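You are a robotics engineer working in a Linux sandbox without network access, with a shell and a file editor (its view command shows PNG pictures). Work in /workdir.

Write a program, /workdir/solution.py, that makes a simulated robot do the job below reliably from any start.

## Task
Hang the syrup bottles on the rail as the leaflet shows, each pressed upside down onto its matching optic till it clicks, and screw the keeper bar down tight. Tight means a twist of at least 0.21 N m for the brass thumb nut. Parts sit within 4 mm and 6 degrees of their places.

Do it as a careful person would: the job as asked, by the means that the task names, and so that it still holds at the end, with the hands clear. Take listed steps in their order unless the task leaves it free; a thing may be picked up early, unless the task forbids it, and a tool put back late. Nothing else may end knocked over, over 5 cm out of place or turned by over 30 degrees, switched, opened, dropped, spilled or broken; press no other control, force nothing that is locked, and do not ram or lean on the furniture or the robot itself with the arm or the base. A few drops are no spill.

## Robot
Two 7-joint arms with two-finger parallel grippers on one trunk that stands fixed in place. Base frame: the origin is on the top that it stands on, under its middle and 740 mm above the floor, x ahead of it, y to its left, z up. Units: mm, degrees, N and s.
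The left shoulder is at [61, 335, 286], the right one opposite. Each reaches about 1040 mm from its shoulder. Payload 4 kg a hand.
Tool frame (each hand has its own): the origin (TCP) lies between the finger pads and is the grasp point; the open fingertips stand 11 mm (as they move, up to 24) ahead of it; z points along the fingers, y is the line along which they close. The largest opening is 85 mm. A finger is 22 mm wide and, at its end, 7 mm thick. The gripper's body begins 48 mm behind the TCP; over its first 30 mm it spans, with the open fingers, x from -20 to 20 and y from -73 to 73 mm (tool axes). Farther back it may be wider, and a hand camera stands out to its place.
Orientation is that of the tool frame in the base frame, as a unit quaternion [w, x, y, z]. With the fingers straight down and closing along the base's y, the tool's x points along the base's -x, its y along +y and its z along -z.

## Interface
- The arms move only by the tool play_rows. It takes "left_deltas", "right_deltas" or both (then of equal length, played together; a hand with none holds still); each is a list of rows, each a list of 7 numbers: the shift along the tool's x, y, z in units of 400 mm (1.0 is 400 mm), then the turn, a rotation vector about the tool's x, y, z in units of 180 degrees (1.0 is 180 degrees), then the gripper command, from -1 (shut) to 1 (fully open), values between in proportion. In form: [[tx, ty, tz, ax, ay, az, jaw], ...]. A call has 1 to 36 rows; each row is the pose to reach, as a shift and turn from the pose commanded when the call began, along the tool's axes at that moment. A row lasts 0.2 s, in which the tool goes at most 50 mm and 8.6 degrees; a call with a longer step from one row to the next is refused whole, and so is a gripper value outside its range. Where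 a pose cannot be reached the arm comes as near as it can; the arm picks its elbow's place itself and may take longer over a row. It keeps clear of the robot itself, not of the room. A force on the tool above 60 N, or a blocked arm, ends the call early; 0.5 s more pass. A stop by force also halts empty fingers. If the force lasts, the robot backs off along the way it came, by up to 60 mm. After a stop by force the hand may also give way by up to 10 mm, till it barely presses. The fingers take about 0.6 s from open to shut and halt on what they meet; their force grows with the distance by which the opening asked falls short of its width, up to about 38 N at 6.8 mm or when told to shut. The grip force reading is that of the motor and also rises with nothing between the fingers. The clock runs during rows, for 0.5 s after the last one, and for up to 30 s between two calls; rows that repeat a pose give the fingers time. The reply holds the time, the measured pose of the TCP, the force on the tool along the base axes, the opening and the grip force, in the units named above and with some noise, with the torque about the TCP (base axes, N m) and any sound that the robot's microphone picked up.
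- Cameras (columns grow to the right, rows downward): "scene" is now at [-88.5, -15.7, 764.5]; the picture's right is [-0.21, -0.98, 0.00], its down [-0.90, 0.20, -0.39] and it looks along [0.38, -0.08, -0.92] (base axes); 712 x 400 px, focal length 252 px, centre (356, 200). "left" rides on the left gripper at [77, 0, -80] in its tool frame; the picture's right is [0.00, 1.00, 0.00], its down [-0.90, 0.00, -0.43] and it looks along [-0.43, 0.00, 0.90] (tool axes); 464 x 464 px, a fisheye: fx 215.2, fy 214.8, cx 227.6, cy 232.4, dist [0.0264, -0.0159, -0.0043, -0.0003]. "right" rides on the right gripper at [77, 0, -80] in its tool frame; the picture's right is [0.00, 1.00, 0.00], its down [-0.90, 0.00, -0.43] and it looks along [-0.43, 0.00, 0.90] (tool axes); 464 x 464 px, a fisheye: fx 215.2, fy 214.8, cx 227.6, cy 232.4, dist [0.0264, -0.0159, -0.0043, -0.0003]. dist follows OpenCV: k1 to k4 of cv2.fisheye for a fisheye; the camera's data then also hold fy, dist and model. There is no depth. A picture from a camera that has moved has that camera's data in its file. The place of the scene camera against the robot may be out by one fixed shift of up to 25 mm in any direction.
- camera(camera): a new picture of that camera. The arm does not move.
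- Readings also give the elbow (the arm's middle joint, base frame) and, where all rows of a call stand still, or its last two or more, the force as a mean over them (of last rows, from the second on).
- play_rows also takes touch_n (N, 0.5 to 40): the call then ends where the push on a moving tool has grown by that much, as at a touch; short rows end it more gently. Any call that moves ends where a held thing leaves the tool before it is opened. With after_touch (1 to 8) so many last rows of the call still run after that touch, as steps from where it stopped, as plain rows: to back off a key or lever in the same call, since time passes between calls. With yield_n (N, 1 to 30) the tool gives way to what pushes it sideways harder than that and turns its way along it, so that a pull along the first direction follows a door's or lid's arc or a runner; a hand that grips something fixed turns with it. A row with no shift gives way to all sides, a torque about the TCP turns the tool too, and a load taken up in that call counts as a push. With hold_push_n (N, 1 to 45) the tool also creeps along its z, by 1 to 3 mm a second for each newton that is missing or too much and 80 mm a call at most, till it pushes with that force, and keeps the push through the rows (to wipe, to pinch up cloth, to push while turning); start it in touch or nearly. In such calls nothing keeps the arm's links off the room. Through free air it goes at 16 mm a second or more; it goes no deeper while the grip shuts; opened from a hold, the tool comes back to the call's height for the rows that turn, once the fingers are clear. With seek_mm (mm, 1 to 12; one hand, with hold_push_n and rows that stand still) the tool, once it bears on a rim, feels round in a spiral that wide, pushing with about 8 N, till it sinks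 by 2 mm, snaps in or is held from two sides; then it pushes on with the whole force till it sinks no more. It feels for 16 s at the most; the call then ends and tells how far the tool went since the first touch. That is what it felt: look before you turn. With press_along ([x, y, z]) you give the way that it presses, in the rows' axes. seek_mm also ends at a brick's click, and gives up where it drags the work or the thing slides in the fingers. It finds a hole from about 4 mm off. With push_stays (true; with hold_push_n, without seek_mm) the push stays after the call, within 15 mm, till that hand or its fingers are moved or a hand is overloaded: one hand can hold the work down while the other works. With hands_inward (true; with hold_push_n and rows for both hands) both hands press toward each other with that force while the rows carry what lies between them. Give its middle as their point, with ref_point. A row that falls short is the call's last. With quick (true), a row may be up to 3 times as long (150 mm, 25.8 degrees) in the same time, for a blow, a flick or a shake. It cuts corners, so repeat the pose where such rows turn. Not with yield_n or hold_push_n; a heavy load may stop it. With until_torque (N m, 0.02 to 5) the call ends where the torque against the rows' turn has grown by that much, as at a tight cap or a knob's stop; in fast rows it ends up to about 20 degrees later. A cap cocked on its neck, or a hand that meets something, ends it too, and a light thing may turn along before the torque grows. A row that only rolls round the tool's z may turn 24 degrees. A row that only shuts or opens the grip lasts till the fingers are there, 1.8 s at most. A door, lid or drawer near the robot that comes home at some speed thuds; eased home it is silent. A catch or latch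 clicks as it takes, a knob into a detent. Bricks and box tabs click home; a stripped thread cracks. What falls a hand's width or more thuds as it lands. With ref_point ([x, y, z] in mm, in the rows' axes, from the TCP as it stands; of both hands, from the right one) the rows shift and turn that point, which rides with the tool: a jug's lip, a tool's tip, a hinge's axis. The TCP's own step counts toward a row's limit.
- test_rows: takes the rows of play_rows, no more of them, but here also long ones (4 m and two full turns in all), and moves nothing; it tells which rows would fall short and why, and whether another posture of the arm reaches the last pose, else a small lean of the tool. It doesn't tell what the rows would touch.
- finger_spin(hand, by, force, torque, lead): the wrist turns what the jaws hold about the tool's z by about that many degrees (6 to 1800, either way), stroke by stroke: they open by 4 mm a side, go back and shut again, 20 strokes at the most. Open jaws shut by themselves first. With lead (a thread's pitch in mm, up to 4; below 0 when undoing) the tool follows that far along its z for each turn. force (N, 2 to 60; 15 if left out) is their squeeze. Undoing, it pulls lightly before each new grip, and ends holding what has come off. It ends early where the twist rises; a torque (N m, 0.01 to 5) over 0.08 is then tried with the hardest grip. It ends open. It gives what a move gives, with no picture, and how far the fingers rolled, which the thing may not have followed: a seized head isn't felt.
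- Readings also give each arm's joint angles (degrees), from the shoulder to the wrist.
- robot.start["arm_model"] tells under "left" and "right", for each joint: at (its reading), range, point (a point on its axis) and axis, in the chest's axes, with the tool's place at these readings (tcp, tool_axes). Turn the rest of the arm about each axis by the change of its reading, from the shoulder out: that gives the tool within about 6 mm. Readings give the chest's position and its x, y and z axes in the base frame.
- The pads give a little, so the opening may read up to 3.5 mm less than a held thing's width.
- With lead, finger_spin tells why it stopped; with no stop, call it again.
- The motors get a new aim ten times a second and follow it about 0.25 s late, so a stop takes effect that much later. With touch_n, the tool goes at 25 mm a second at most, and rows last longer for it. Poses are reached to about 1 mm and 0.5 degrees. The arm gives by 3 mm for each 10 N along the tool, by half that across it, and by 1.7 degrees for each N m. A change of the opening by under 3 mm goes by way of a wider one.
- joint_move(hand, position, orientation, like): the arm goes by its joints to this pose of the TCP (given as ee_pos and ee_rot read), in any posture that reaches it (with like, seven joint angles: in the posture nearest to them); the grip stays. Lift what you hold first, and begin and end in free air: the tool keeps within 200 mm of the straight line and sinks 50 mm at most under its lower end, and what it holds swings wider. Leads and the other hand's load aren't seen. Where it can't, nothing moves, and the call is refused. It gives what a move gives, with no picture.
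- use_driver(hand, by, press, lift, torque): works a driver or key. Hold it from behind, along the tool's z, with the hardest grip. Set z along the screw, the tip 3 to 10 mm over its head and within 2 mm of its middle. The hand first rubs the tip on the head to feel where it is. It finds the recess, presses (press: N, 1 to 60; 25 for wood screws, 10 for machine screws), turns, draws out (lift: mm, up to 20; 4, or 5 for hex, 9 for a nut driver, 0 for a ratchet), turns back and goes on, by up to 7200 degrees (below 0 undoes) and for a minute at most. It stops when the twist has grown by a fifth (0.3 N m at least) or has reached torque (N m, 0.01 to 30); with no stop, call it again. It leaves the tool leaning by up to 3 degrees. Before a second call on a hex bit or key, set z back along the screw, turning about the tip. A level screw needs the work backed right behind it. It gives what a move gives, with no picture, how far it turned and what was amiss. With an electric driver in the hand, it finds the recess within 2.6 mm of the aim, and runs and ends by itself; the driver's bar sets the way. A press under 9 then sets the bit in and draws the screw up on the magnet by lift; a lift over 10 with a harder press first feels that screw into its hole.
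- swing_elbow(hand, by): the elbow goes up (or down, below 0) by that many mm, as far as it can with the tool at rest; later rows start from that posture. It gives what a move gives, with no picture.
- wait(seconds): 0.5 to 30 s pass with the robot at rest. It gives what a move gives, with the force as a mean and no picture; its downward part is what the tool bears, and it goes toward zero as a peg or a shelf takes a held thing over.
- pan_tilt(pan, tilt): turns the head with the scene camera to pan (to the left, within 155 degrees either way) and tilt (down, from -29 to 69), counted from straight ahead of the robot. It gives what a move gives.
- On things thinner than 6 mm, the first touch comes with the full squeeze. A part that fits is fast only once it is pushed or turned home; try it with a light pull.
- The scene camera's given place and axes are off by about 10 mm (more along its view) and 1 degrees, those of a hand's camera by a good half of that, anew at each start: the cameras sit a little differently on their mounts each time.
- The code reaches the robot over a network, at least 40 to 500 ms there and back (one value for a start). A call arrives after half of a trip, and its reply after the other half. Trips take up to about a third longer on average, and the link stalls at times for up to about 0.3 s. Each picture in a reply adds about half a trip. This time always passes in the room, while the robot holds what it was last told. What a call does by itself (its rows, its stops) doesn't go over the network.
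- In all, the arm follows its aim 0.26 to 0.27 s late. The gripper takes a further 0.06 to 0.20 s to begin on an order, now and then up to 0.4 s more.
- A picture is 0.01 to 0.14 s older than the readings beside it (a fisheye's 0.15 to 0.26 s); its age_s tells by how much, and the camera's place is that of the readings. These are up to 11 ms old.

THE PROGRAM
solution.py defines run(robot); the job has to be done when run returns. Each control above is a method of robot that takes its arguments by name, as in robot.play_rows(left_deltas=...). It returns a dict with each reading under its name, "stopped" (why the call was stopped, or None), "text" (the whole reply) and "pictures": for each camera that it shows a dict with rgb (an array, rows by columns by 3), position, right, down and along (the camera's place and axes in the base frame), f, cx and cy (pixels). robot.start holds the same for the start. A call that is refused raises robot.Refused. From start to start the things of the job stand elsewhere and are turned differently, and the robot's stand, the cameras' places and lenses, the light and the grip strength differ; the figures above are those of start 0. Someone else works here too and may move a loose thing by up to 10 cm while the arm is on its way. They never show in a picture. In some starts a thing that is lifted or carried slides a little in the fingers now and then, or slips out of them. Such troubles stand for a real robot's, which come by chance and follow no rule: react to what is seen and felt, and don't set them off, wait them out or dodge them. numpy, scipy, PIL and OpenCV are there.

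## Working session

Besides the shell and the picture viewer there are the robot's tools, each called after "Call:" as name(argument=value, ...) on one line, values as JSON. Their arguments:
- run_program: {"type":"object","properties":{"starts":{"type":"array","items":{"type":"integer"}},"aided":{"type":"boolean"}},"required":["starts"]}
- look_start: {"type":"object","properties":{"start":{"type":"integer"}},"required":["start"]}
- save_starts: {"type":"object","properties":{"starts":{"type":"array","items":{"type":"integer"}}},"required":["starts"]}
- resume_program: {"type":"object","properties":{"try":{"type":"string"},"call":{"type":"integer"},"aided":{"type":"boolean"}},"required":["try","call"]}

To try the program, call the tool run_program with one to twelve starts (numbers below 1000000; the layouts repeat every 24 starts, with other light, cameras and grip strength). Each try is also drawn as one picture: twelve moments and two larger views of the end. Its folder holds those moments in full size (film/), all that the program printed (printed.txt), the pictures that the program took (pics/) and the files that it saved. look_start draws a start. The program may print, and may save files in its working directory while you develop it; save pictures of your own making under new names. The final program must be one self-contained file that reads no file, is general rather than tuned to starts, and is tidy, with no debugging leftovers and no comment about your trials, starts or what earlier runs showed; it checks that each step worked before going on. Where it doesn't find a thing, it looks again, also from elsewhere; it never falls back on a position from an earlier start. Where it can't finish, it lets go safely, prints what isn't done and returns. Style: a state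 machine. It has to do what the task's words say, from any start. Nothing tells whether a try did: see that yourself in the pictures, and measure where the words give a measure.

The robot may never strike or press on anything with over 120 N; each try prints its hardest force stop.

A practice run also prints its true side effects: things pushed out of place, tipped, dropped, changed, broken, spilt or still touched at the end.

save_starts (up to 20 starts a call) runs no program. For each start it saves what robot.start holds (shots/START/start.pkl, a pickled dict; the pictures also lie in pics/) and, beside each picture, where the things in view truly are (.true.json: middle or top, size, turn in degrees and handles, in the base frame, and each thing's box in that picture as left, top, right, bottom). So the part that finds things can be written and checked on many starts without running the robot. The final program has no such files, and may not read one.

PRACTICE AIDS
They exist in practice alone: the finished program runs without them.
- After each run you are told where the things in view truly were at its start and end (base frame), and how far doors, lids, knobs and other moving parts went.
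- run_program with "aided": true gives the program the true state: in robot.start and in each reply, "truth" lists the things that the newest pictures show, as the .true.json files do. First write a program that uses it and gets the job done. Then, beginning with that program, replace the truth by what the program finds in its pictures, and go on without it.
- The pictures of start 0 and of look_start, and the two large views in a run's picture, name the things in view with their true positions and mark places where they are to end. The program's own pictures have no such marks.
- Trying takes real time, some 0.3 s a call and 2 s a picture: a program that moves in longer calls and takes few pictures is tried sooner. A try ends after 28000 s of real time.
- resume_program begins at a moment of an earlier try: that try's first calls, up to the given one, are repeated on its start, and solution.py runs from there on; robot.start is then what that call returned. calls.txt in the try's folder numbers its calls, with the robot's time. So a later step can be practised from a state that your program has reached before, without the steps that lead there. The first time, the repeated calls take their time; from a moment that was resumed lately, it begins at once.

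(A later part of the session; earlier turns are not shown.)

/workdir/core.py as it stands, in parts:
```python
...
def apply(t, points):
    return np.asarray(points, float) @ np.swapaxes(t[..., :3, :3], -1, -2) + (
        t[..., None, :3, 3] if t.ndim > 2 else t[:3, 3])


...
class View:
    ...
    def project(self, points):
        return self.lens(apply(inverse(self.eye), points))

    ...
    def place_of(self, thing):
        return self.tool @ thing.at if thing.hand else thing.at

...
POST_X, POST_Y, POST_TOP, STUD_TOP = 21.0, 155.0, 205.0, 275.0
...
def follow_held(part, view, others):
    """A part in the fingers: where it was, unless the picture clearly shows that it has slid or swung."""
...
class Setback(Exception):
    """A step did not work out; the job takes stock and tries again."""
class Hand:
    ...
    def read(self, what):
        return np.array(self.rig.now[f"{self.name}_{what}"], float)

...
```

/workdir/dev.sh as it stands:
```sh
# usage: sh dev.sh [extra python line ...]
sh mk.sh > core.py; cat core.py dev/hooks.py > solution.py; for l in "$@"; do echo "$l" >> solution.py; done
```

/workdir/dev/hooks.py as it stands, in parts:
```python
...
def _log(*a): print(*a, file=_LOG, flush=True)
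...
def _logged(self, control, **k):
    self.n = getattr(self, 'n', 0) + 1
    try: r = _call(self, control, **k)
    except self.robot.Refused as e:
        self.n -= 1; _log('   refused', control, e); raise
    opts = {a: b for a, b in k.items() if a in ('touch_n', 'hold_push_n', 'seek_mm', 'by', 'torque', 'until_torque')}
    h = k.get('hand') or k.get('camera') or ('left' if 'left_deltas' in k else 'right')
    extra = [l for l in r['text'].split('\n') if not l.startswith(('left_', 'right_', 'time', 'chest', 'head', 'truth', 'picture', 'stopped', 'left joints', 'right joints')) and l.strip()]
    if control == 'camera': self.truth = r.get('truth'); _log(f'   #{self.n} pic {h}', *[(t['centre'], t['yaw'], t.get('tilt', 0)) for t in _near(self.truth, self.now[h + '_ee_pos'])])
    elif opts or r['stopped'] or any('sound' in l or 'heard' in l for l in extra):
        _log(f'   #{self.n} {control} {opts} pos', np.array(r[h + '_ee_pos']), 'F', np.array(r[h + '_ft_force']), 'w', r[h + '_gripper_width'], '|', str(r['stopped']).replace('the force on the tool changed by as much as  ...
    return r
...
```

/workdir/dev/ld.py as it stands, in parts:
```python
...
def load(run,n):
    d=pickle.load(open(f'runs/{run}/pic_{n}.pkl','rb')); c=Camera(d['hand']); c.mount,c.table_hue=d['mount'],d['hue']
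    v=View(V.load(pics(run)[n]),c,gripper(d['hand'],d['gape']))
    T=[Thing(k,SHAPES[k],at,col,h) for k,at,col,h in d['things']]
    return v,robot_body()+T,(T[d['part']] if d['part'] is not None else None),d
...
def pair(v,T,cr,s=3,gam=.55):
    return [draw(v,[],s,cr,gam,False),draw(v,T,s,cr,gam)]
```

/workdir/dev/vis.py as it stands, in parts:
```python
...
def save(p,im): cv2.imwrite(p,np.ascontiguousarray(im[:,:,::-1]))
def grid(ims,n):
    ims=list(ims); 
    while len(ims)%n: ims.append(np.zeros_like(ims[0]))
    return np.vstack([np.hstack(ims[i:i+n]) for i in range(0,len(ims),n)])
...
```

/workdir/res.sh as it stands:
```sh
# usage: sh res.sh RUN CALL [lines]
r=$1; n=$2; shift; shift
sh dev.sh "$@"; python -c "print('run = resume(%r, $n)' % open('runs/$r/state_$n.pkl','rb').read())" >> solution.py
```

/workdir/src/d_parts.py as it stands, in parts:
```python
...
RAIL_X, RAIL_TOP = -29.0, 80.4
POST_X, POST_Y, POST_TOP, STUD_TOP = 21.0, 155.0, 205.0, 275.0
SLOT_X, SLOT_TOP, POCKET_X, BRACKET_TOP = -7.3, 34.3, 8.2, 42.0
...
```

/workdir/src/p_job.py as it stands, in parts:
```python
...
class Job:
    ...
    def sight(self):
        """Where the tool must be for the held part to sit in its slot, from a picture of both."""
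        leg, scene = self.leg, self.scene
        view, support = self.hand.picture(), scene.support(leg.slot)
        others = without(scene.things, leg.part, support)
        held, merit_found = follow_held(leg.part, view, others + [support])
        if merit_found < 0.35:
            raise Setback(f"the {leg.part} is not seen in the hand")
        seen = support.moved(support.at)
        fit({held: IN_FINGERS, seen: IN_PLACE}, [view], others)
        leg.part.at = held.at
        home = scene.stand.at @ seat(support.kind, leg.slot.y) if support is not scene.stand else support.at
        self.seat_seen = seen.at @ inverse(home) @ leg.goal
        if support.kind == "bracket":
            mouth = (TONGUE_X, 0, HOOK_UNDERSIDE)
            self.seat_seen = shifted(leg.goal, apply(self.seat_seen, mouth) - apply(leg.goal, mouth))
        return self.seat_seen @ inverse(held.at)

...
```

```bash
cd /workdir && ls runs/014_start50 runs/014_start50/film; head -5 runs/014_start50/calls.txt; tail -5 runs/014_start50/calls.txt; wc -l runs/014_start50/calls.txt; ./lg 014_start50 60 260
```

```text
runs/014_start50:
calls.txt
film
film.png
log.txt
pic_133.pkl
pic_141.pkl
pic_144.pkl
pic_156.pkl
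pic_160.pkl
pic_171.pkl
pic_174.pkl
pic_186.pkl
pic_191.pkl
pic_200.pkl
pic_203.pkl
pic_215.pkl
pic_223.pkl
pic_231.pkl
pic_239.pkl
pic_250.pkl
pic_261.pkl
pic_271.pkl
pic_274.pkl
pic_286.pkl
pic_296.pkl
pic_300.pkl
pic_304.pkl
pic_316.pkl
pic_327.pkl
pic_338.pkl
pic_341.pkl
pic_353.pkl
pic_363.pkl
pic_367.pkl
pic_375.pkl
pic_386.pkl
pic_392.pkl
pic_403.pkl
pic_406.pkl
pic_418.pkl
pics
printed.txt
solution.py
state_123.pkl
state_156.pkl
state_186.pkl
state_215.pkl
state_231.pkl
state_250.pkl
state_286.pkl
state_300.pkl
state_316.pkl
state_353.pkl
state_367.pkl
state_386.pkl
state_418.pkl

runs/014_start50/film:
00_0s.png
01_42s.png
02_69s.png
03_136s.png
04_196s.png
05_245s.png
06_352s.png
07_439s.png
08_612s.png
09_853s.png
10_953s.png
11_1061s.png
1 2.9 s joint_move
2 5.5 s joint_move
3 8.1 s joint_move
4 13.1 s joint_move
5 17.9 s joint_move
414 1053.6 s play_rows
415 1055.8 s play_rows
416 1057.9 s play_rows
417 1059.5 s wait
418 1060.1 s camera
418 runs/014_start50/calls.txt
 #296 pic right ([333.0, -39.0, 75.0], -88.0, 180)
 follow_part yellow bottle 0.73 change [0.3 -0.6 0. 0. -0. 0. ]
 #300 pic right ([333.0, -39.0, 75.0], -88.0, 180)
 follow_part yellow bottle 0.72 change [1.2 -0.7 0. -0. -0. -0. ]
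choose #300 t=772 cpu=72
approach #300 t=772 cpu=79 yellow bottle right None [16.5 17.3] z [0. 0. -10.]
 #304 pic right ([333.0, -39.0, 75.0], -88.0, 180)
 follow_part yellow bottle 0.62 change [-1.2 0.1 0. 0. 0. 0. ]
 #306 {'touch_n': 5} pos [333.6 -40.2 149.8] F [1.3 0.7 -0.2] w 48.3  
 #312 {'touch_n': 3} pos [159.2 119.6 150.4] F [-0.8 0.5 -3.2] w 27.0 | 7 (right hand): TOUCH | 
 #316 pic right ([158.0, 119.0, 75.0], -31.0, 180)
 follow_part yellow bottle 0.65 change [-0.8 0.2 -0. -0. 0. 0. ]
choose #316 t=810 cpu=80
approach #316 t=810 cpu=87 yellow bottle left yellow bottle [13.5 17.3] z [-7.6 -6.4 1.4]
 #327 pic left ([158.0, 119.0, 75.0], -31.0, 180)
 follow_part yellow bottle 0.60 change [0.3 2.1 -0. 0. 0. 0. ]
 #329 {'touch_n': 5} pos [161.8 121.3 63.4] F [0.1 -1.1 0.8] w 72.6  
 refused joint_move it found no way there; nothing moved
 #338 pic left ([199.0, -241.0, 217.0], 92.0, 0)
 follow_held yellow bottle 0.61 change [-0.5 0.3 0.6 -0. -0. 0.1]
 sight: move [6. 0. -42.1] [-0.3 -1.9 -1.8] seat off [8.1 0. -0.5 0.1 -2.3 -0.1] in hand [2.3 0.7 -0.5 0. 0. 0.3] home [208.6 -237.5 187. ] bias [-1. 0.1 0.3]
 #341 pic left ([205.0, -242.0, 207.0], 92.0, 3)
 follow_held yellow bottle 0.62 change [0. 0. 0.1 -0. 0.1 -0. ]
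 sight: move [0.2 1.8 -31.5] [0.1 0.3 0.1] seat off [8.4 0. -0.4 0.2 -2.1 -0.1] in hand [2.3 0.7 -0.4 -0. 0.3 0.3] home [209.1 -237.2 187.2] bias [-0.8 0. 0.1]
 home_in 6 [-0.5 0.2 -0.5] [-0.2 0.2 0. ]
 #348 {'touch_n': 4} pos [209.6 -236.8 187. ] F [-1.9 -1.2 -3.2] w 49.3 | 9 (left hand): TOUCH | heard: snap
 #349 {'hold_push_n': 35} pos [214.1 -237.2 183.2] F [5.3 3.3 30.5] w 49.5  
 #353 pic left ([207.0, -241.0, 175.0], 92.0, 4)
 seated off [10.5 0.3 0.8 0.4 -2.5 0.1]
choose #353 t=899 cpu=89
read_label #353 t=899 cpu=95
 #363 pic right ([241.0, 4.0, 75.0], -121.0, 180)
 follow_part green bottle 0.58 change [1.3 -1.1 -0. -0. -0. -0. ]
 #367 pic right ([241.0, 4.0, 75.0], -121.0, 180)
 follow_part green bottle 0.61 change [-1.8 0.7 -0. 0. 0. 0. ]
choose #367 t=942 cpu=97
approach #367 t=942 cpu=103 green bottle left None [6.3 3.3] z [0. 0. -10.]
 #375 pic left ([241.0, 4.0, 75.0], -121.0, 180)
 follow_part green bottle 0.54 change [-5.1 0. 0. -0. 0. -0. ]
 #377 {'touch_n': 5} pos [237.6 4.9 149.1] F [-0.2 0.4 -0.1] w 48.4  
 #382 {'touch_n': 3} pos [180.2 60.4 149.3] F [-0.1 0.3 -2.6] w 26.5 | 8 (left hand): TOUCH | 
 #386 pic left ([182.0, 63.0, 75.0], -53.0, 180)
 follow_part green bottle 0.55 change [1. -0.6 0. 0. -0. -0. ]
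choose #386 t=994 cpu=104
approach #386 t=994 cpu=107 green bottle left green bottle [3.3 3.3] z [-9.8 -1.8 0.4]
 #392 pic left ([182.0, 63.0, 75.0], -53.0, 180)
 follow_part green bottle 0.60 change [2.4 6.3 -0. 0. 0. 0. ]
 #394 {'touch_n': 5} pos [185.2 67.2 65.2] F [0.5 0.5 -0.6] w 72.8  
 #403 pic left ([197.0, -152.0, 219.0], 114.0, 0)
 follow_held green bottle 0.56 change [-0.3 0.2 -0.3 -0. 0.3 0.2]
 sight: move [1.7 0.3 -47.6] [0.5 1. 0.5] seat off [-1.1 -0.7 3.2 -0.4 1.1 0.2] in hand [0.1 0.4 0.2 -0. 0.1 0.2] home [204.7 -150.9 181.3] bias [-1.2 0.3 0.5]
 #406 pic left ([200.0, -153.0, 203.0], 114.0, 1)
 follow_held green bottle 0.57 change [-0.3 -0. 0.2 0. -0. -0. ]
 sight: move [-2.1 0.6 -31.2] [-0.2 0.2 -0.3] seat off [-2.8 -0.5 2.8 -0.4 1.1 0.1] in hand [-0.2 0.3 0.5 0. 0.1 0.2] home [203.2 -151.1 181.6] bias [-1.2 0.3 0.2]
 home_in 6 [0.1 0.5 0.2] [0.2 -0.1 0.1]
 #413 {'touch_n': 4} pos [203. -151.1 188.3] F [2.7 0.4 -0.4] w 49.0 | 7 (left hand): TOUCH | 
 #414 {'hold_push_n': 35, 'seek_mm': 4} pos [214.1 -150.2 183. ] F [0.7 -0.7 1.4] w 49.0 | 8 (left hand): it sank and bears again, or is held from two sides; the commanded pose is now the measured one | the left tool went since the first touch: [11.2, 1.0, -5.
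 #418 pic left ([207.0, -152.0, 175.0], 114.0, 4)
 seated off [-4.3 -1.6 1.9 -0.7 3.3 -0.5]
choose #418 t=1060 cpu=109
```

View /workdir/runs/014_start50/film.png

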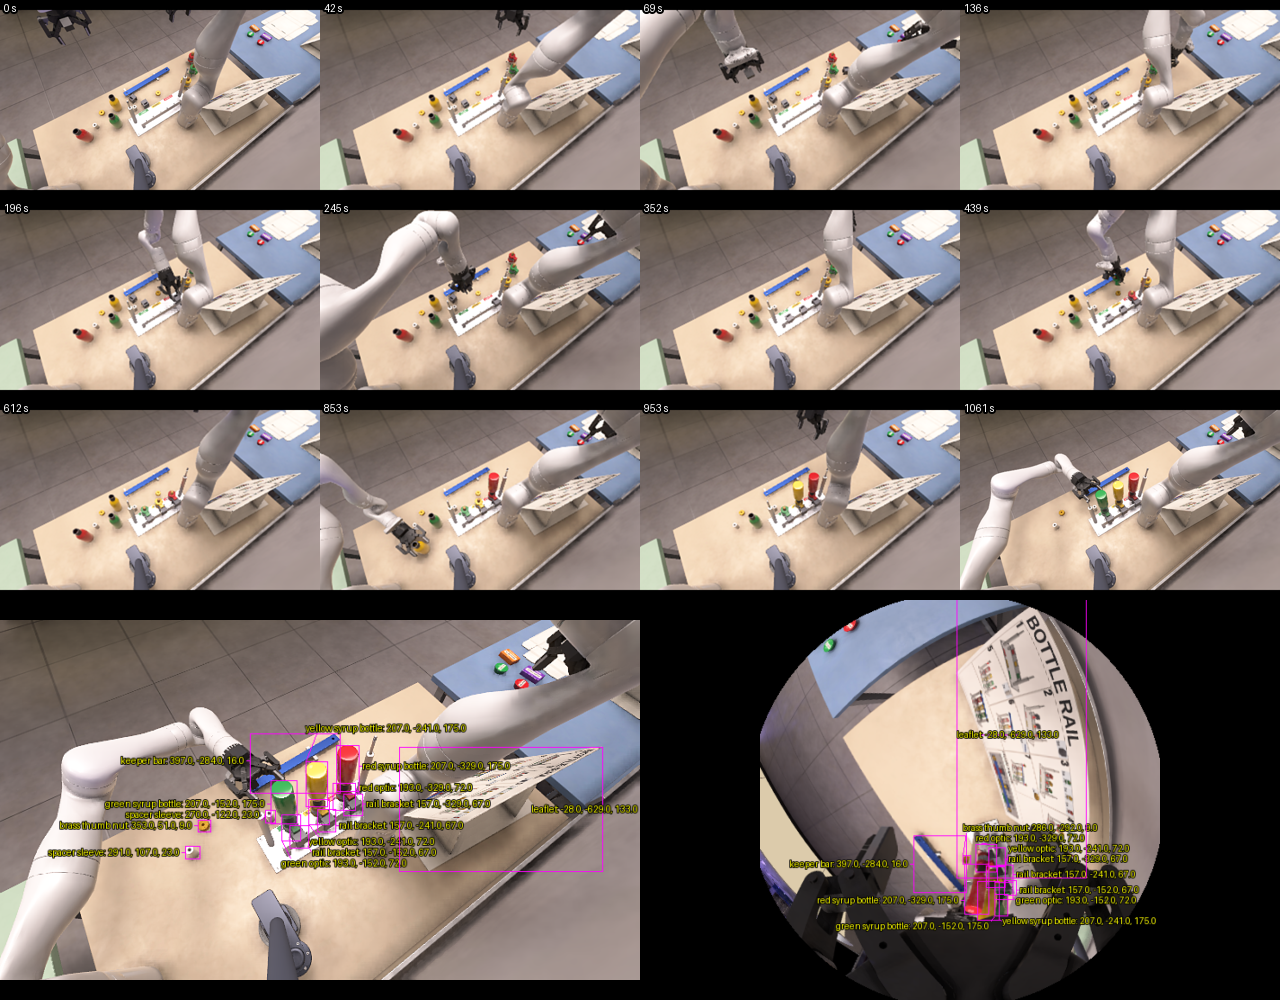

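```bash
cd /workdir && sh res.sh 014_start50 418
```

```text
(no output)
```

Call:
resume_program(try="014_start50", call=418, aided=true)

```text
start 50: the program ran to its end; ended at 1128 s after 29 calls; force stops 0; side effects: hang spacer1 is still touched; picture: runs/015_start50/film.png
truly, at the start (base frame, mm): rail bracket middle [254.0, -657.0, 21.0], turned 61.0 degrees; red optic middle [368.0, -622.0, 52.0], turned 97.0 degrees; rail bracket middle [263.0, -185.0, 21.0], turned -87.0 degrees; yellow optic middle [241.0, -467.0, 52.0], turned -49.0 degrees; rail bracket middle [332.0, -141.0, 21.0], turned -164.0 degrees; green optic middle [286.0, -566.0, 52.0], turned 98.0 degrees; spacer sleeve middle [270.0, -122.0, 23.0], turned -156.0 degrees; spacer sleeve middle [291.0, 107.0, 23.0], turned -127.0 degrees; keeper bar middle [397.0, -284.0, 16.0], turned 93.0 degrees; red syrup bottle middle [258.0, 168.0, 75.0], turned -88.0 degrees; yellow syrup bottle middle [333.0, -39.0, 75.0], turned -88.0 degrees; green syrup bottle middle [241.0, 4.0, 75.0], turned -121.0 degrees; brass thumb nut middle [286.0, -292.0, 9.0], turned -143.0 degrees; brass thumb nut middle [353.0, 51.0, 9.0], turned -170.0 degrees
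truly, at the end (base frame, mm): rail bracket middle [157.0, -328.0, 67.0], turned 90.0 degrees; red optic middle [193.0, -329.0, 72.0], turned 90.0 degrees; rail bracket middle [157.0, -241.0, 67.0], turned 90.0 degrees; yellow optic middle [193.0, -241.0, 72.0], turned 90.0 degrees; rail bracket middle [157.0, -152.0, 67.0], turned 90.0 degrees; green optic middle [193.0, -152.0, 72.0], turned 90.0 degrees; spacer sleeve middle [270.0, -122.0, 23.0], turned -156.0 degrees; spacer sleeve middle [200.0, -395.0, 232.0], turned -128.0 degrees; keeper bar middle [397.0, -284.0, 16.0], turned 93.0 degrees; red syrup bottle middle [207.0, -329.0, 175.0], turned 92.0 degrees; yellow syrup bottle middle [207.0, -241.0, 175.0], turned 92.0 degrees; green syrup bottle middle [207.0, -152.0, 175.0], turned 114.0 degrees; brass thumb nut middle [286.0, -292.0, 9.0], turned -143.0 degrees; brass thumb nut middle [353.0, 51.0, 9.0], turned -170.0 degrees; leaflet middle [-28.0, -629.0, 133.0], turned 84.0 degrees
Setback: the sleeve did not go home.
Giving up: no recovery.
```

```bash
cd /workdir && cut -c1-600 runs/015_start50/log.txt
```

```text
choose #418 t=1048 cpu=1
approach #418 t=1048 cpu=15 sleeve right right sleeve [27. 27.] z [-1.3  2.2 -9.7]
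   #427 pic right ([291.0, 107.0, 23.0], -127.0, 0)
   follow_part sleeve 0.68 change [ 0.8 -0.9  0.  -0.   0.   0. ]
grasp #427 t=1083 cpu=16
   #429 play_rows {'touch_n': 5} pos [292.4 104.7  39.9] F [-0.3  0.2  0. ] w 43.5 | None | 
carry #431 t=1091 cpu=16
align #434 t=1100 cpu=16
   #436 pic right ([201.0, -394.0, 322.0], -128.0, 0)
   follow_held sleeve 0.51 change [-0.5  0.3 -0.6 -0.1 -0.1  0.1]
   sight: move [ -0.5  -0.5 -95.3] [0.2 0.  0.1] seat off [-0.2  0.3 -0.8  0.2 -0.1  0.1] in hand [-1.3  0.5 -1.4 -0.1 -0.1 -0. ] home [ 201.8 -397.4  243.3] bias [ 0.9 -0.1  0.9]
insert #437 t=1104 cpu=16
   #439 pic right ([201.0, -394.0, 307.0], -128.0, 0)
   follow_held sleeve 0.48 change [ 0.   0.1 -0.2 -0.1 -0.   0. ]
   sight: move [ -0.9   0.2 -79.8] [0.3 0.2 0. ] seat off [-0.6  0.4 -0.2  0.  -0.2  0.1] in hand [-1.2  0.6 -1.7 -0.1 -0.1  0. ] home [ 201.7 -396.9  243.6] bias [ 0.6 -0.1  0.9]
   home_in 6 [-0.2 -0.6 -0.1] [ 0.1 -0.4 -0.1]
   #446 play_rows {'touch_n': 4} pos [ 202.1 -397.8  248.3] F [-0.7 -0.4  1.1] w 21.2 | stopped in row 24 (right hand): TOUCH | 
   #447 play_rows {'hold_push_n': 10, 'seek_mm': 4} pos [ 201.2 -398.1  248.5] F [ 0.6  0.2 -0.1] w 21.2 | stopped in row 8 (right hand): it sank and bears again, or is held from two sides; the commanded pose is now the measured one | the right tool went since the first touch: [-1.1, -0.2, 0.0]
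PRINT Setback: the sleeve did not go home.
recover #447 t=1128 cpu=17
PRINT Giving up: no recovery.
```

View /workdir/runs/015_start50/film.png

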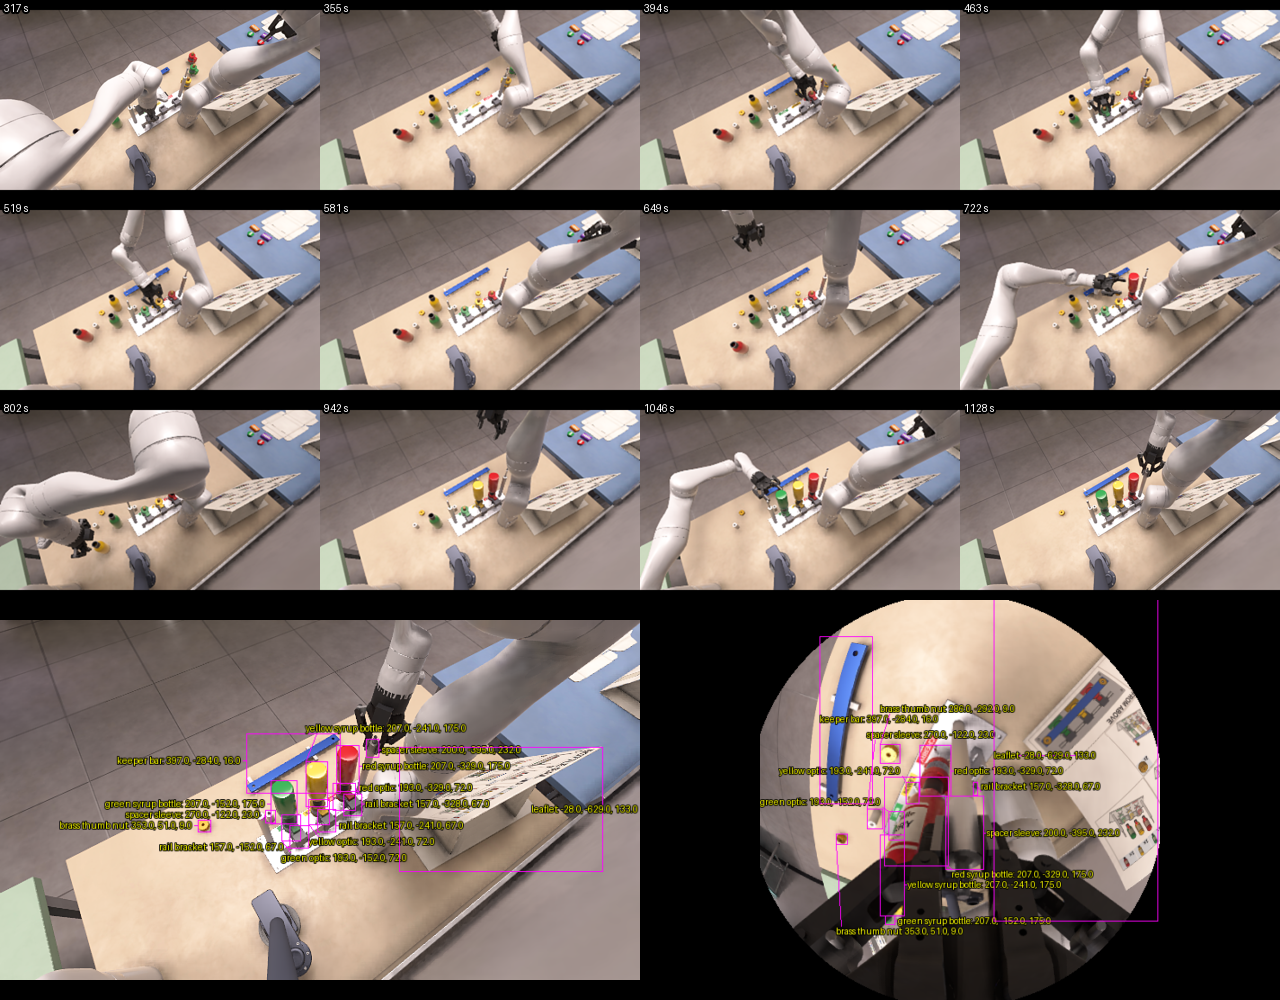

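```bash
cd /workdir && cat dev/dv.py dev/vis.py; ls runs/015_start50/pics; cat start0/pics/000_scene.true.json 2>/dev/null | head -c 3000; ls shots/0 shots/0/pics
```

```text
from core import *
import dev.vis as V, glob, json, time, pickle
np.set_printoptions(suppress=True,precision=2,linewidth=170)
def cams(): return {h:Camera(h) for h in HANDS}
def lv(p,C,w=85.3):
    h='left' if 'left' in p else 'right'
    return View(V.load(p),C[h],gripper(h,w))
def draw(v,things,s=2,crop=None,gam=.8,pads=True):
    im=(255*(v.rgb/255)**gam).astype(np.uint8); x0,y0,x1,y1=crop or (0,0,464,464)
    im=np.ascontiguousarray(V.up(im[y0:y1,x0:x1],s))
    for t in list(things)+v.screens[:pads]:
        if t.hand not in (None,v.hand) or not len(t.shape.points): continue
        _,px,_=v.edges(t,v.blockers(t,things),2000)
        for p in (px-[x0,y0]+.5)*s-.5:
            cv2.circle(im,(int(round(p[0]*16)),int(round(p[1]*16))),int(4+4*min(s,2)),(0,255,255) if t.kind!='gripper' else (255,0,255),-1,cv2.LINE_AA,4)
    return im
import json,cv2,numpy as np,glob
def load(path):
    c=json.load(open(path.replace('.png','.json')))
    for k in ('position','right','down','along','dist'):
        if k in c: c[k]=np.array(c[k])
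    c['rgb']=cv2.imread(path)[:,:,::-1].copy(); return c
def proj(c,P):
    d=np.asarray(P,float)-c['position']; x=d@c['right']; y=d@c['down']; z=d@c['along']
    if 'dist' in c:
        r=np.hypot(x,y)+1e-9; t=np.arctan2(r,z); k=c['dist']; td=t*(1+k[0]*t**2+k[1]*t**4+k[2]*t**6+k[3]*t**8)
        return np.stack([c['cx']+c['f']*td*x/r,c['cy']+c['fy']*td*y/r],-1)
    return np.stack([c['cx']+c['f']*x/z,c['cy']+c['f']*y/z],-1)
def ortho(c,O,U,V,w,h,s):
    u,v=np.meshgrid((np.arange(int(w*s))+.5)/s-w/2,(np.arange(int(h*s))+.5)/s-h/2)
    P=np.array(O)+u[...,None]*np.array(U)+v[...,None]*np.array(V)
    m=proj(c,P).astype(np.float32)
    return cv2.remap(c['rgb'],m[...,0],m[...,1],cv2.INTER_CUBIC)
def save(p,im): cv2.imwrite(p,np.ascontiguousarray(im[:,:,::-1]))
def grid(ims,n):
    ims=list(ims); 
    while len(ims)%n: ims.append(np.zeros_like(ims[0]))
    return np.vstack([np.hstack(ims[i:i+n]) for i in range(0,len(ims),n)])
def up(im,s): return cv2.resize(im,None,fx=s,fy=s,interpolation=cv2.INTER_CUBIC)
def ruled(c,O,U,V,w,h,s,step=10,g=0.8):
    im=(255*(ortho(c,O,U,V,w,h,s)/255.)**g).astype(np.uint8); O=np.array(O,float)
    u0=O@np.array(U); v0=O@np.array(V); ov=im.copy()
    for u in np.arange(np.ceil((u0-w/2)/step)*step,u0+w/2,step):
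        x=int((u-u0+w/2)*s); cv2.line(ov,(x,0),(x,im.shape[0]),(0,255,255),1)
    for v in np.arange(np.ceil((v0-h/2)/step)*step,v0+h/2,step):
        y=int((v-v0+h/2)*s); cv2.line(ov,(0,y),(im.shape[1],y),(0,255,255),1)
    im=cv2.addWeighted(im,.8,ov,.2,0)
    for u in np.arange(np.ceil((u0-w/2)/step/2)*step*2,u0+w/2,step*2): cv2.putText(im,f'{u:.0f}',(int((u-u0+w/2)*s)-8,10),0,.35,(255,0,255),1)
    for v in np.arange(np.ceil((v0-h/2)/step/2)*step*2,v0+h/2,step*2): cv2.putText(im,f'{v:.0f}',(0,int((v-v0+h/2)*s)+4),0,.35,(255,0,255),1)
    return im
def cal(c,M):
    T=np.eye(4); T[:3,:3]=np.column_stack([c['right'],c['down'],c['along']]); T[:3,3]=c['position']; T=T@M
    c=dict(c); c['right'],c['down'],c['along'],c['position']=T[:3,:4].T; return c
473_left.json
473_left.png
482_right.json
482_right.png
492_right.json
492_right.png
495_right.json
495_right.png
shots/0:
pics
start.pkl

shots/0/pics:
000_left.json
000_left.png
000_left.true.json
000_right.json
000_right.png
000_right.true.json
000_scene.json
000_scene.png
000_scene.true.json
```

```bash
cd /workdir && export OMP_NUM_THREADS=1 OPENBLAS_NUM_THREADS=1 && cat > dev/q1.py <<'E'
from dev.ld import *
ims=[]
for n in (436,439):
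    v,T,p,d=load('015_start50',n)
    st=[t for t in T if t.kind=='stand'][0]
    c=v.project(apply(st.at,(POST_X,-POST_Y,250))).astype(int)
    cr=(c[0]-50,c[1]-70,c[0]+50,c[1]+70)
    ims+=pair(v,T,cr,4)
V.save('v/a.png',V.grid(ims,4))
E
python -m dev.q1
```

```text
(no output)
```

View /workdir/v/a.png

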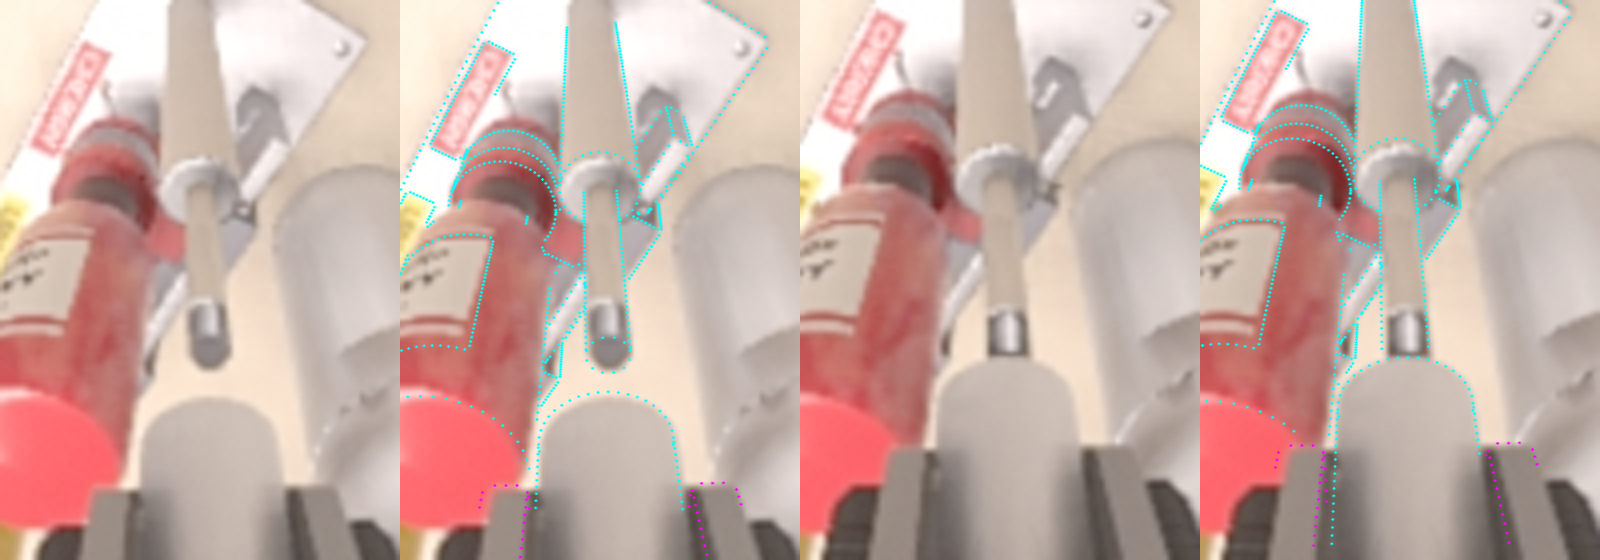

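```bash
cd /workdir && sed -i 's/POST_X, POST_Y, POST_TOP, STUD_TOP = 21.0, 155.0, 205.0, 275.0/POST_X, POST_Y, POST_TOP, STUD_TOP = 21.0, 155.0, 209.5, 275.0/' src/d_parts.py && sed -i "s/extra)\[:420\]/extra)[:900]/" dev/hooks.py && sh res.sh 014_start50 418
```

```text
(no output)
```

Call:
resume_program(try="014_start50", call=418, aided=true)

```text
start 50: the program ran to its end; ended at 1166 s after 49 calls; force stops 0; side effects: hang spacer0 is still touched; picture: runs/016_start50/film.png
truly, at the start (base frame, mm): rail bracket middle [254.0, -657.0, 21.0], turned 61.0 degrees; red optic middle [368.0, -622.0, 52.0], turned 97.0 degrees; rail bracket middle [263.0, -185.0, 21.0], turned -87.0 degrees; yellow optic middle [241.0, -467.0, 52.0], turned -49.0 degrees; rail bracket middle [332.0, -141.0, 21.0], turned -164.0 degrees; green optic middle [286.0, -566.0, 52.0], turned 98.0 degrees; spacer sleeve middle [270.0, -122.0, 23.0], turned -156.0 degrees; spacer sleeve middle [291.0, 107.0, 23.0], turned -127.0 degrees; keeper bar middle [397.0, -284.0, 16.0], turned 93.0 degrees; red syrup bottle middle [258.0, 168.0, 75.0], turned -88.0 degrees; yellow syrup bottle middle [333.0, -39.0, 75.0], turned -88.0 degrees; green syrup bottle middle [241.0, 4.0, 75.0], turned -121.0 degrees; brass thumb nut middle [286.0, -292.0, 9.0], turned -143.0 degrees; brass thumb nut middle [353.0, 51.0, 9.0], turned -170.0 degrees
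truly, at the end (base frame, mm): rail bracket middle [157.0, -328.0, 67.0], turned 90.0 degrees; red optic middle [193.0, -329.0, 72.0], turned 90.0 degrees; rail bracket middle [157.0, -241.0, 67.0], turned 90.0 degrees; yellow optic middle [193.0, -241.0, 72.0], turned 90.0 degrees; rail bracket middle [157.0, -152.0, 67.0], turned 90.0 degrees; green optic middle [193.0, -152.0, 72.0], turned 90.0 degrees; spacer sleeve middle [201.0, -84.0, 305.0], turned -126.0 degrees; spacer sleeve middle [201.0, -395.0, 231.0], turned -128.0 degrees; keeper bar middle [397.0, -284.0, 16.0], turned 93.0 degrees; red syrup bottle middle [207.0, -329.0, 175.0], turned 92.0 degrees; yellow syrup bottle middle [207.0, -241.0, 175.0], turned 92.0 degrees; green syrup bottle middle [207.0, -152.0, 175.0], turned 114.0 degrees; brass thumb nut middle [286.0, -292.0, 9.0], turned -143.0 degrees; brass thumb nut middle [353.0, 51.0, 9.0], turned -170.0 degrees; leaflet middle [-28.0, -629.0, 133.0], turned 84.0 degrees
Setback: the sleeve is not seen in the hand.
Giving up: no recovery.
```

```bash
cd /workdir && cut -c1-1200 runs/016_start50/log.txt | sed 's/  */ /g'
```

```text
choose #418 t=1048 cpu=1
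approach #418 t=1048 cpu=11 sleeve right right sleeve [27. 27.] z [-1.3 2.2 -9.7]
 #427 pic right ([291.0, 107.0, 23.0], -127.0, 0)
 follow_part sleeve 0.71 change [ 0.7 -1. 0. -0. 0. 0. ]
grasp #427 t=1080 cpu=12
 #429 play_rows {'touch_n': 5} pos [292.4 104.4 39.9] F [-0.6 1.1 0.1] w 43.6 | None | 
carry #431 t=1088 cpu=12
align #434 t=1096 cpu=12
 #436 pic right ([201.0, -395.0, 321.0], -128.0, 0)
 follow_held sleeve 0.55 change [-0. 0.3 -0.3 -0.2 0. 0.1]
 sight: move [ -0.3 -0.2 -90.9] [ 0.1 -0.3 -0.6] seat off [-0.2 -0.2 -0.9 0.2 -0.1 0.1] in hand [-0.9 0.5 -1.1 0. 0.4 0.4] home [ 201.6 -397.2 248.2] bias [ 0.9 -0.4 0.7]
insert #437 t=1100 cpu=12
 #439 pic right ([201.0, -394.0, 306.0], -127.0, 0)
 follow_held sleeve 0.53 change [-0. 0.1 -0.2 -0.1 0.1 0. ]
 sight: move [ -0.5 -1.1 -75.3] [-0.1 -0.3 -0.1] seat off [-0.3 -0.2 -0.9 0.2 -0. 0.1] in hand [-0.9 0.7 -1.4 -0. 0.5 0.4] home [ 202. -397.3 248. ] bias [ 0.7 -0.2 0.7]
 home_in 4 [-0.1 0.3 0.7] [-0.2 -0.2 0.2]
 #444 play_rows {'touch_n': 4} pos [ 202. -397.5 249.1] F [ 0.4 -0.5 0.7] w 21.3 | stopped in row 24 (right hand): TOUCH | 
 #445 play_rows {'hold_push_n': 10} pos [ 202.2 -397.5 249.1] F [-1.9 0.3 12.1] w 21.3 | None | 
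release #445 t=1117 cpu=13
inspect #447 t=1122 cpu=13
 #449 pic right ([201.0, -395.0, 231.0], -128.0, 0)
 seated off [ 1.3 -1.3 2.2 1.4 -0.1 0.1]
choose #449 t=1123 cpu=13
approach #449 t=1123 cpu=17 sleeve left left sleeve [27. 30.] z [-1.3 -2.2 -9.7]
 #456 pic left ([270.0, -122.0, 23.0], -156.0, 0)
 follow_part sleeve 0.75 change [-1.4 -1. 0. 0. -0. 0. ]
grasp #456 t=1145 cpu=18
 #458 play_rows {'touch_n': 5} pos [ 272.4 -119.2 43. ] F [ 0. 0.1 -0.3] w 43.2 | None | 
carry #460 t=1154 cpu=18
align #462 t=1159 cpu=18
 #464 pic left ([200.0, -86.0, 318.0], -125.0, 0)
 follow_held sleeve 0.37 change [-0.2 0. -0.3 0. -0.1 -0. ]
 sight: move [ 1.2 1. -86.9] [0.2 0.1 0.2] seat off [-0.9 0. -0.3 0.2 0.2 -0. ] in hand [-1.8 -0. 1.6 -0. -0.3 -0.1] home [202.9 -81.6 251.9] bias [-1.1 0.5 -0. ]
insert #465 t=1163 cpu=18
 #467 pic left ([201.0, -84.0, 305.0], -126.0, 0)
 follow_held sleeve 0.34 change [ 0. 0. -0. -0. -0.1 0. ]
PRINT Setback: the sleeve is not seen in the hand.
recover #467 t=1165 cpu=19
PRINT Giving up: no recovery.
```

```bash
cd /workdir && export OMP_NUM_THREADS=1 OPENBLAS_NUM_THREADS=1 && cat > dev/q1.py <<'E'
from dev.ld import *
import sys
ims=[]
run=sys.argv[1]
for n in map(int,sys.argv[2:]):
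    v,T,p,d=load(run,n)
    c=v.project(apply(v.place_of(p),p.shape.middle)).astype(int)
    x,y=np.clip(c[0]-70,0,324),np.clip(c[1]-110,0,284)
    ims+=pair(v,T,(x,y,x+140,y+180),3)
V.save('v/a.png',V.grid(ims,4))
E
python -m dev.q1 016_start50 449 456 464 467
```

```text
(no output)
```

View /workdir/v/a.png

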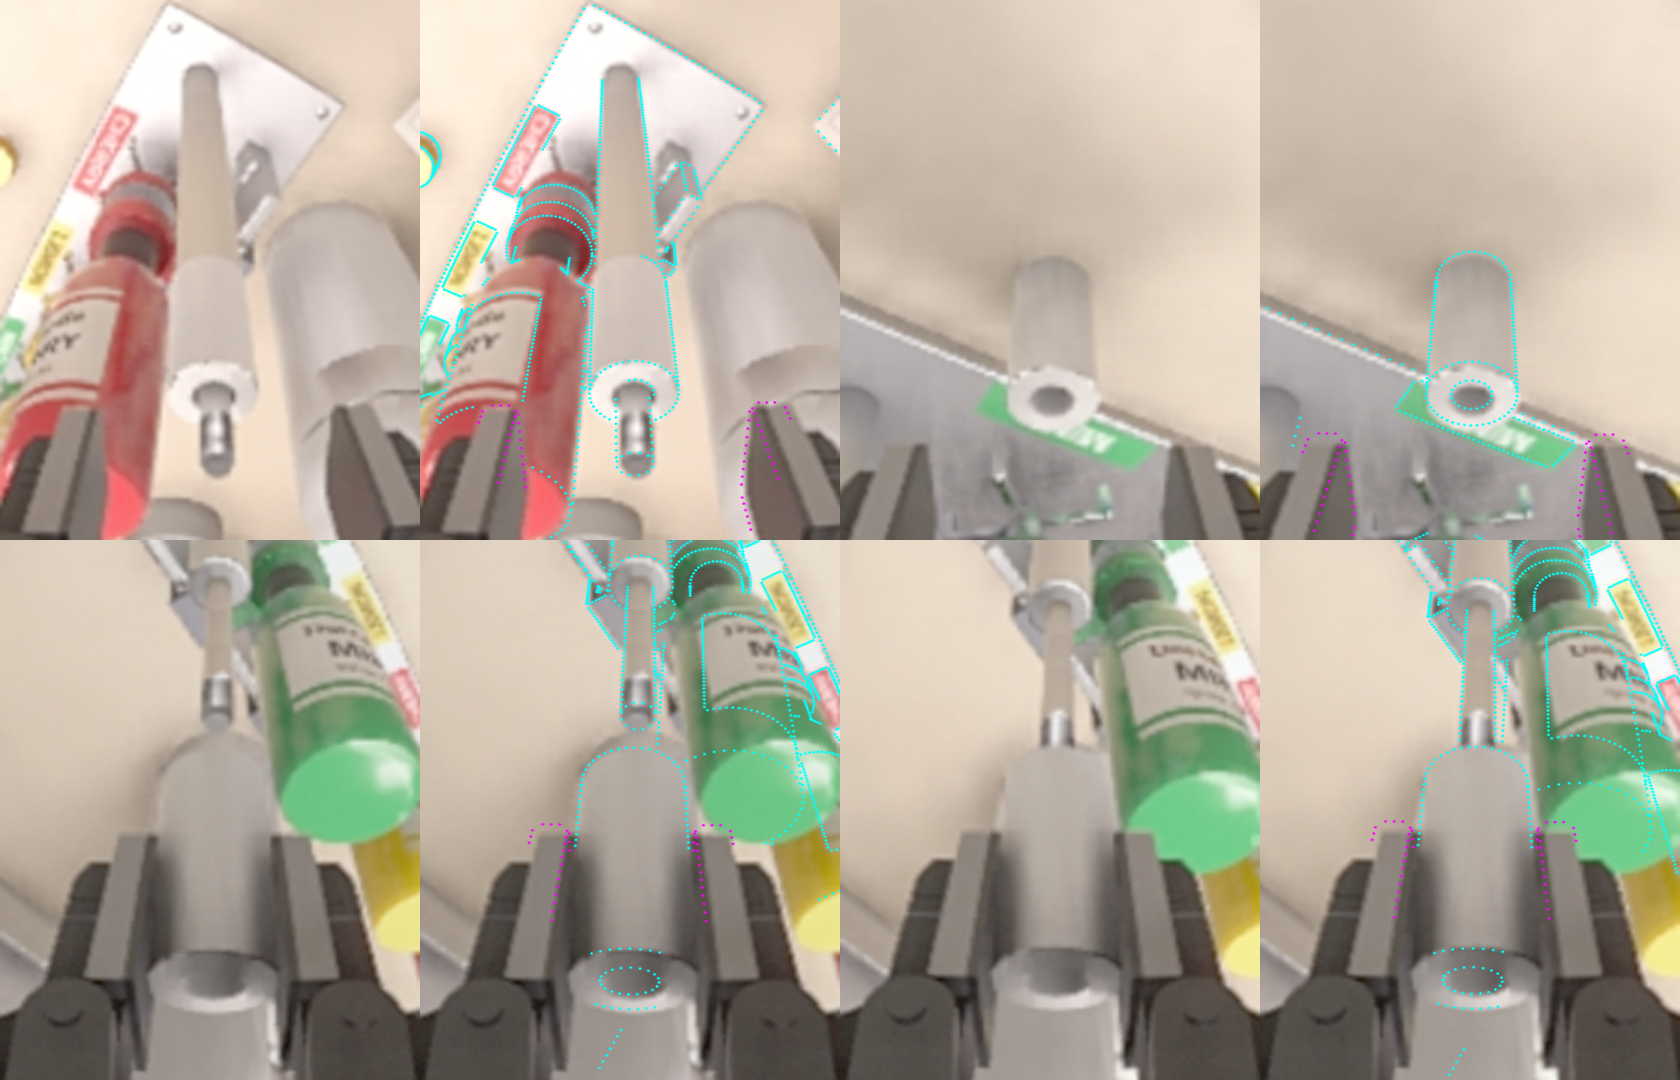

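```bash
cd /workdir && python - <<'E'
import re
s=open('src/p_job.py').read()
s=s.replace('''        held, merit_found = follow_held(leg.part, view, others + [support])
        if merit_found < 0.35:
            raise Setback(f"the {leg.part} is not seen in the hand")
''','''        held, _ = follow_held(leg.part, view, others + [support])
''')
open('src/p_job.py','w').write(s)
s=open('dev/hooks.py').read()
s=s.replace("    elif opts or r['stopped']","    elif control == 'finger_spin': _log(f'   #{self.n}', k, ' / '.join(l for l in r['text'].split('\\n') if not l.startswith(('truth', 'chest', 'head', ('right' if h == 'left' else 'left') + '_'))), {a: b for a, b in r.items() if not a.startswith(('left_', 'right_', 'text', 'truth', 'pictures', 'chest', 'head'))})\n    elif opts or r['stopped']")
open('dev/hooks.py','w').write(s)
E
sh res.sh 014_start50 418
```

```text
(no output)
```

Call:
resume_program(try="014_start50", call=418, aided=true)

```text
start 50: the program ran to its end; ended at 1281 s after 101 calls; force stops 0; side effects: hang nut1 is still touched; picture: runs/017_start50/film.png
truly, at the start (base frame, mm): rail bracket middle [254.0, -657.0, 21.0], turned 61.0 degrees; red optic middle [368.0, -622.0, 52.0], turned 97.0 degrees; rail bracket middle [263.0, -185.0, 21.0], turned -87.0 degrees; yellow optic middle [241.0, -467.0, 52.0], turned -49.0 degrees; rail bracket middle [332.0, -141.0, 21.0], turned -164.0 degrees; green optic middle [286.0, -566.0, 52.0], turned 98.0 degrees; spacer sleeve middle [270.0, -122.0, 23.0], turned -156.0 degrees; spacer sleeve middle [291.0, 107.0, 23.0], turned -127.0 degrees; keeper bar middle [397.0, -284.0, 16.0], turned 93.0 degrees; red syrup bottle middle [258.0, 168.0, 75.0], turned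 -88.0 degrees; yellow syrup bottle middle [333.0, -39.0, 75.0], turned -88.0 degrees; green syrup bottle middle [241.0, 4.0, 75.0], turned -121.0 degrees; brass thumb nut middle [286.0, -292.0, 9.0], turned -143.0 degrees; brass thumb nut middle [353.0, 51.0, 9.0], turned -170.0 degrees
truly, at the end (base frame, mm): rail bracket middle [157.0, -328.0, 67.0], turned 90.0 degrees; red optic middle [193.0, -329.0, 72.0], turned 90.0 degrees; rail bracket middle [157.0, -241.0, 67.0], turned 90.0 degrees; yellow optic middle [193.0, -241.0, 72.0], turned 90.0 degrees; rail bracket middle [157.0, -152.0, 67.0], turned 90.0 degrees; green optic middle [193.0, -152.0, 72.0], turned 90.0 degrees; spacer sleeve middle [200.0, -86.0, 231.0], turned -125.0 degrees; keeper bar middle [200.0, -241.0, 258.0], turned 90.0 degrees; red syrup bottle middle [207.0, -329.0, 175.0], turned 92.0 degrees; yellow syrup bottle middle [207.0, -241.0, 175.0], turned 92.0 degrees; green syrup bottle middle [207.0, -152.0, 175.0], turned 114.0 degrees; brass thumb nut middle [286.0, -292.0, 9.0], turned -143.0 degrees; brass thumb nut middle [353.0, 51.0, 9.0], turned -170.0 degrees
Setback: the fingers did not close on the nut.
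Giving up: no recovery.
```

```bash
cd /workdir && cut -c1-1400 runs/017_start50/log.txt | sed 's/  */ /g' | tail -n +18
```

```text
 #447 play_rows {'hold_push_n': 10} pos [ 202. -397.3 248.6] F [-2. 0.4 8.7] w 20.9 | None | 
release #447 t=1120 cpu=10
inspect #449 t=1124 cpu=10
 #451 pic right ([201.0, -395.0, 231.0], -128.0, 0)
 seated off [ 1.5 -1.2 2. 1.2 -0. 0.1]
choose #451 t=1126 cpu=10
approach #451 t=1126 cpu=15 sleeve left left sleeve [27. 30.] z [-1.3 -2.2 -9.7]
 #458 pic left ([270.0, -122.0, 23.0], -156.0, 0)
 follow_part sleeve 0.73 change [-1.8 -0.7 0. 0. -0. 0. ]
grasp #458 t=1146 cpu=15
 #460 play_rows {'touch_n': 5} pos [ 271.1 -122.5 42.8] F [0.9 0.2 0.3] w 42.9 | None | 
carry #462 t=1155 cpu=15
align #464 t=1160 cpu=15
 #466 pic left ([201.0, -83.0, 318.0], -125.0, 0)
 follow_held sleeve 0.34 change [-0.6 0. -0.6 0. -0. -0. ]
 sight: move [ 0.4 -1.1 -87.3] [ 0.3 -0.2 0.1] seat off [-0.6 -0.1 -0.3 0.2 0.3 -0.1] in hand [ 0.1 0. 0.8 -0. -0.1 -0.3] home [201.7 -83.4 251.4] bias [-0.7 0.4 0.2]
insert #467 t=1164 cpu=16
 #469 pic left ([201.0, -85.0, 306.0], -125.0, 1)
 follow_held sleeve 0.39 change [ 0.1 0.1 -0.1 0. 0.1 -0.1]
 sight: move [ -0.4 0.4 -74.7] [0.3 0.2 0.3] seat off [-0.6 -0. -0.3 0.2 0.2 -0.1] in hand [ 0.3 0.2 0.6 -0. 0.1 -0.4] home [201.8 -83.5 251.6] bias [-1.1 0.6 -0.1]
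 home_in 6 [ 0. -0.2 0.6] [-0.1 -0.2 0.2]
 #476 play_rows {'touch_n': 4} pos [201.4 -84.3 253. ] F [-2.7 0.5 -0.4] w 21.2 | stopped in row 24 (left hand): TOUCH | 
 #477 play_rows {'hold_push_n': 10} pos [201.6 -84.6 252.1] F [-5.5 3.2 10. ] w 21.2 | None | 
release #477 t=1184 cpu=16
inspect #479 t=1188 cpu=16
 #481 pic left ([200.0, -86.0, 231.0], -125.0, 0)
 seated off [ 1. 0. 2.9 -0.5 1. -0.1]
choose #481 t=1190 cpu=16
approach #481 t=1190 cpu=18 bar right bar [28.7 28.7] z [ -0. -0. -10.]
 #488 pic right ([397.0, -284.0, 16.0], 93.0, 0)
 follow_part bar 0.76 change [-0.5 0.2 0.3 0. -2.6 0. ]
grasp #488 t=1208 cpu=18
 #490 play_rows {'touch_n': 5} pos [ 396.2 -286.1 34.3] F [ 0.4 -0.5 -0.4] w 52.0 | None | 
carry #492 t=1216 cpu=18
align #494 t=1223 cpu=18
 #496 pic right ([200.0, -238.0, 303.0], 90.0, 1)
 follow_held bar 0.69 change [-0. 0.4 -0.1 -0.1 -0.1 0.2]
 sight: move [ 0.4 -2.2 -44.7] [ 1.6 -0.7 0.2] seat off [ 1. 0. -0. 0. -0.1 0. ] in hand [-2.3 -0.1 -1.1 -1.7 0.6 -0. ] home [ 200.6 -241.8 276.8] bias [ 0.7 -0.3 0.9]
insert #497 t=1227 cpu=19
 #499 pic right ([201.0, -239.0, 287.0], 90.0, 1)
 follow_held bar 0.68 change [ 0. 0. 0.1 -0. -0. -0. ]
 sight: move [ 0.8 0. -28.5] [ 0.4 -0. -0.2] seat off [ 1.5 0.3 -0. 0. -0.1 -0.1] in hand [-2.3 -0. -1. -1.7 0.6 -0. ] home [ 201. -241.5 276.9] bias [ 0.9 -0.3 0.9]
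 home_in 6 [0.4 0.3 0.5] [ 0. -0. 0.]
 #506 play_rows {'touch_n': 4} pos [ 201.6 -241.2 299.2] F [-0.6 -0.3 -2.5] w 30.0 | stopped in row 3 (right hand): TOUCH | 
 #507 play_rows {'hold_push_n': 12, 'seek_mm': 4} pos [ 199.5 -243. 276.6] F [ 1. 0.2 -1.6] w 30.0 | stopped in row 8 (right hand): it sank and bears again, or is held from two sides; the commanded pose is now the measured one | the right tool went since the first touch: [-2.2, -1.8, -22.1]
release #507 t=1246 cpu=19
inspect #509 t=1250 cpu=19
 #511 pic right ([200.0, -241.0, 258.0], 90.0, 0)
 seated off [-0.4 -0.2 -0.4 -0.2 -0.5 -0.1]
choose #511 t=1251 cpu=20
approach #511 t=1251 cpu=27 nut right right nut [23.2 29.4] z [ -0. -0. -10.]
 #516 pic right ([353.0, 51.0, 9.0], -170.0, 0)
 follow_part nut 0.81 change [ 1.2 -1. -0. -0. -0. -0. ]
grasp #516 t=1274 cpu=27
 #518 play_rows {'touch_n': 5} pos [352.7 51.5 25.8] F [ 1. -0.5 0.3] w 50.5 | None | 
PRINT Setback: the fingers did not close on the nut.
recover #519 t=1281 cpu=27
PRINT Giving up: no recovery.
```

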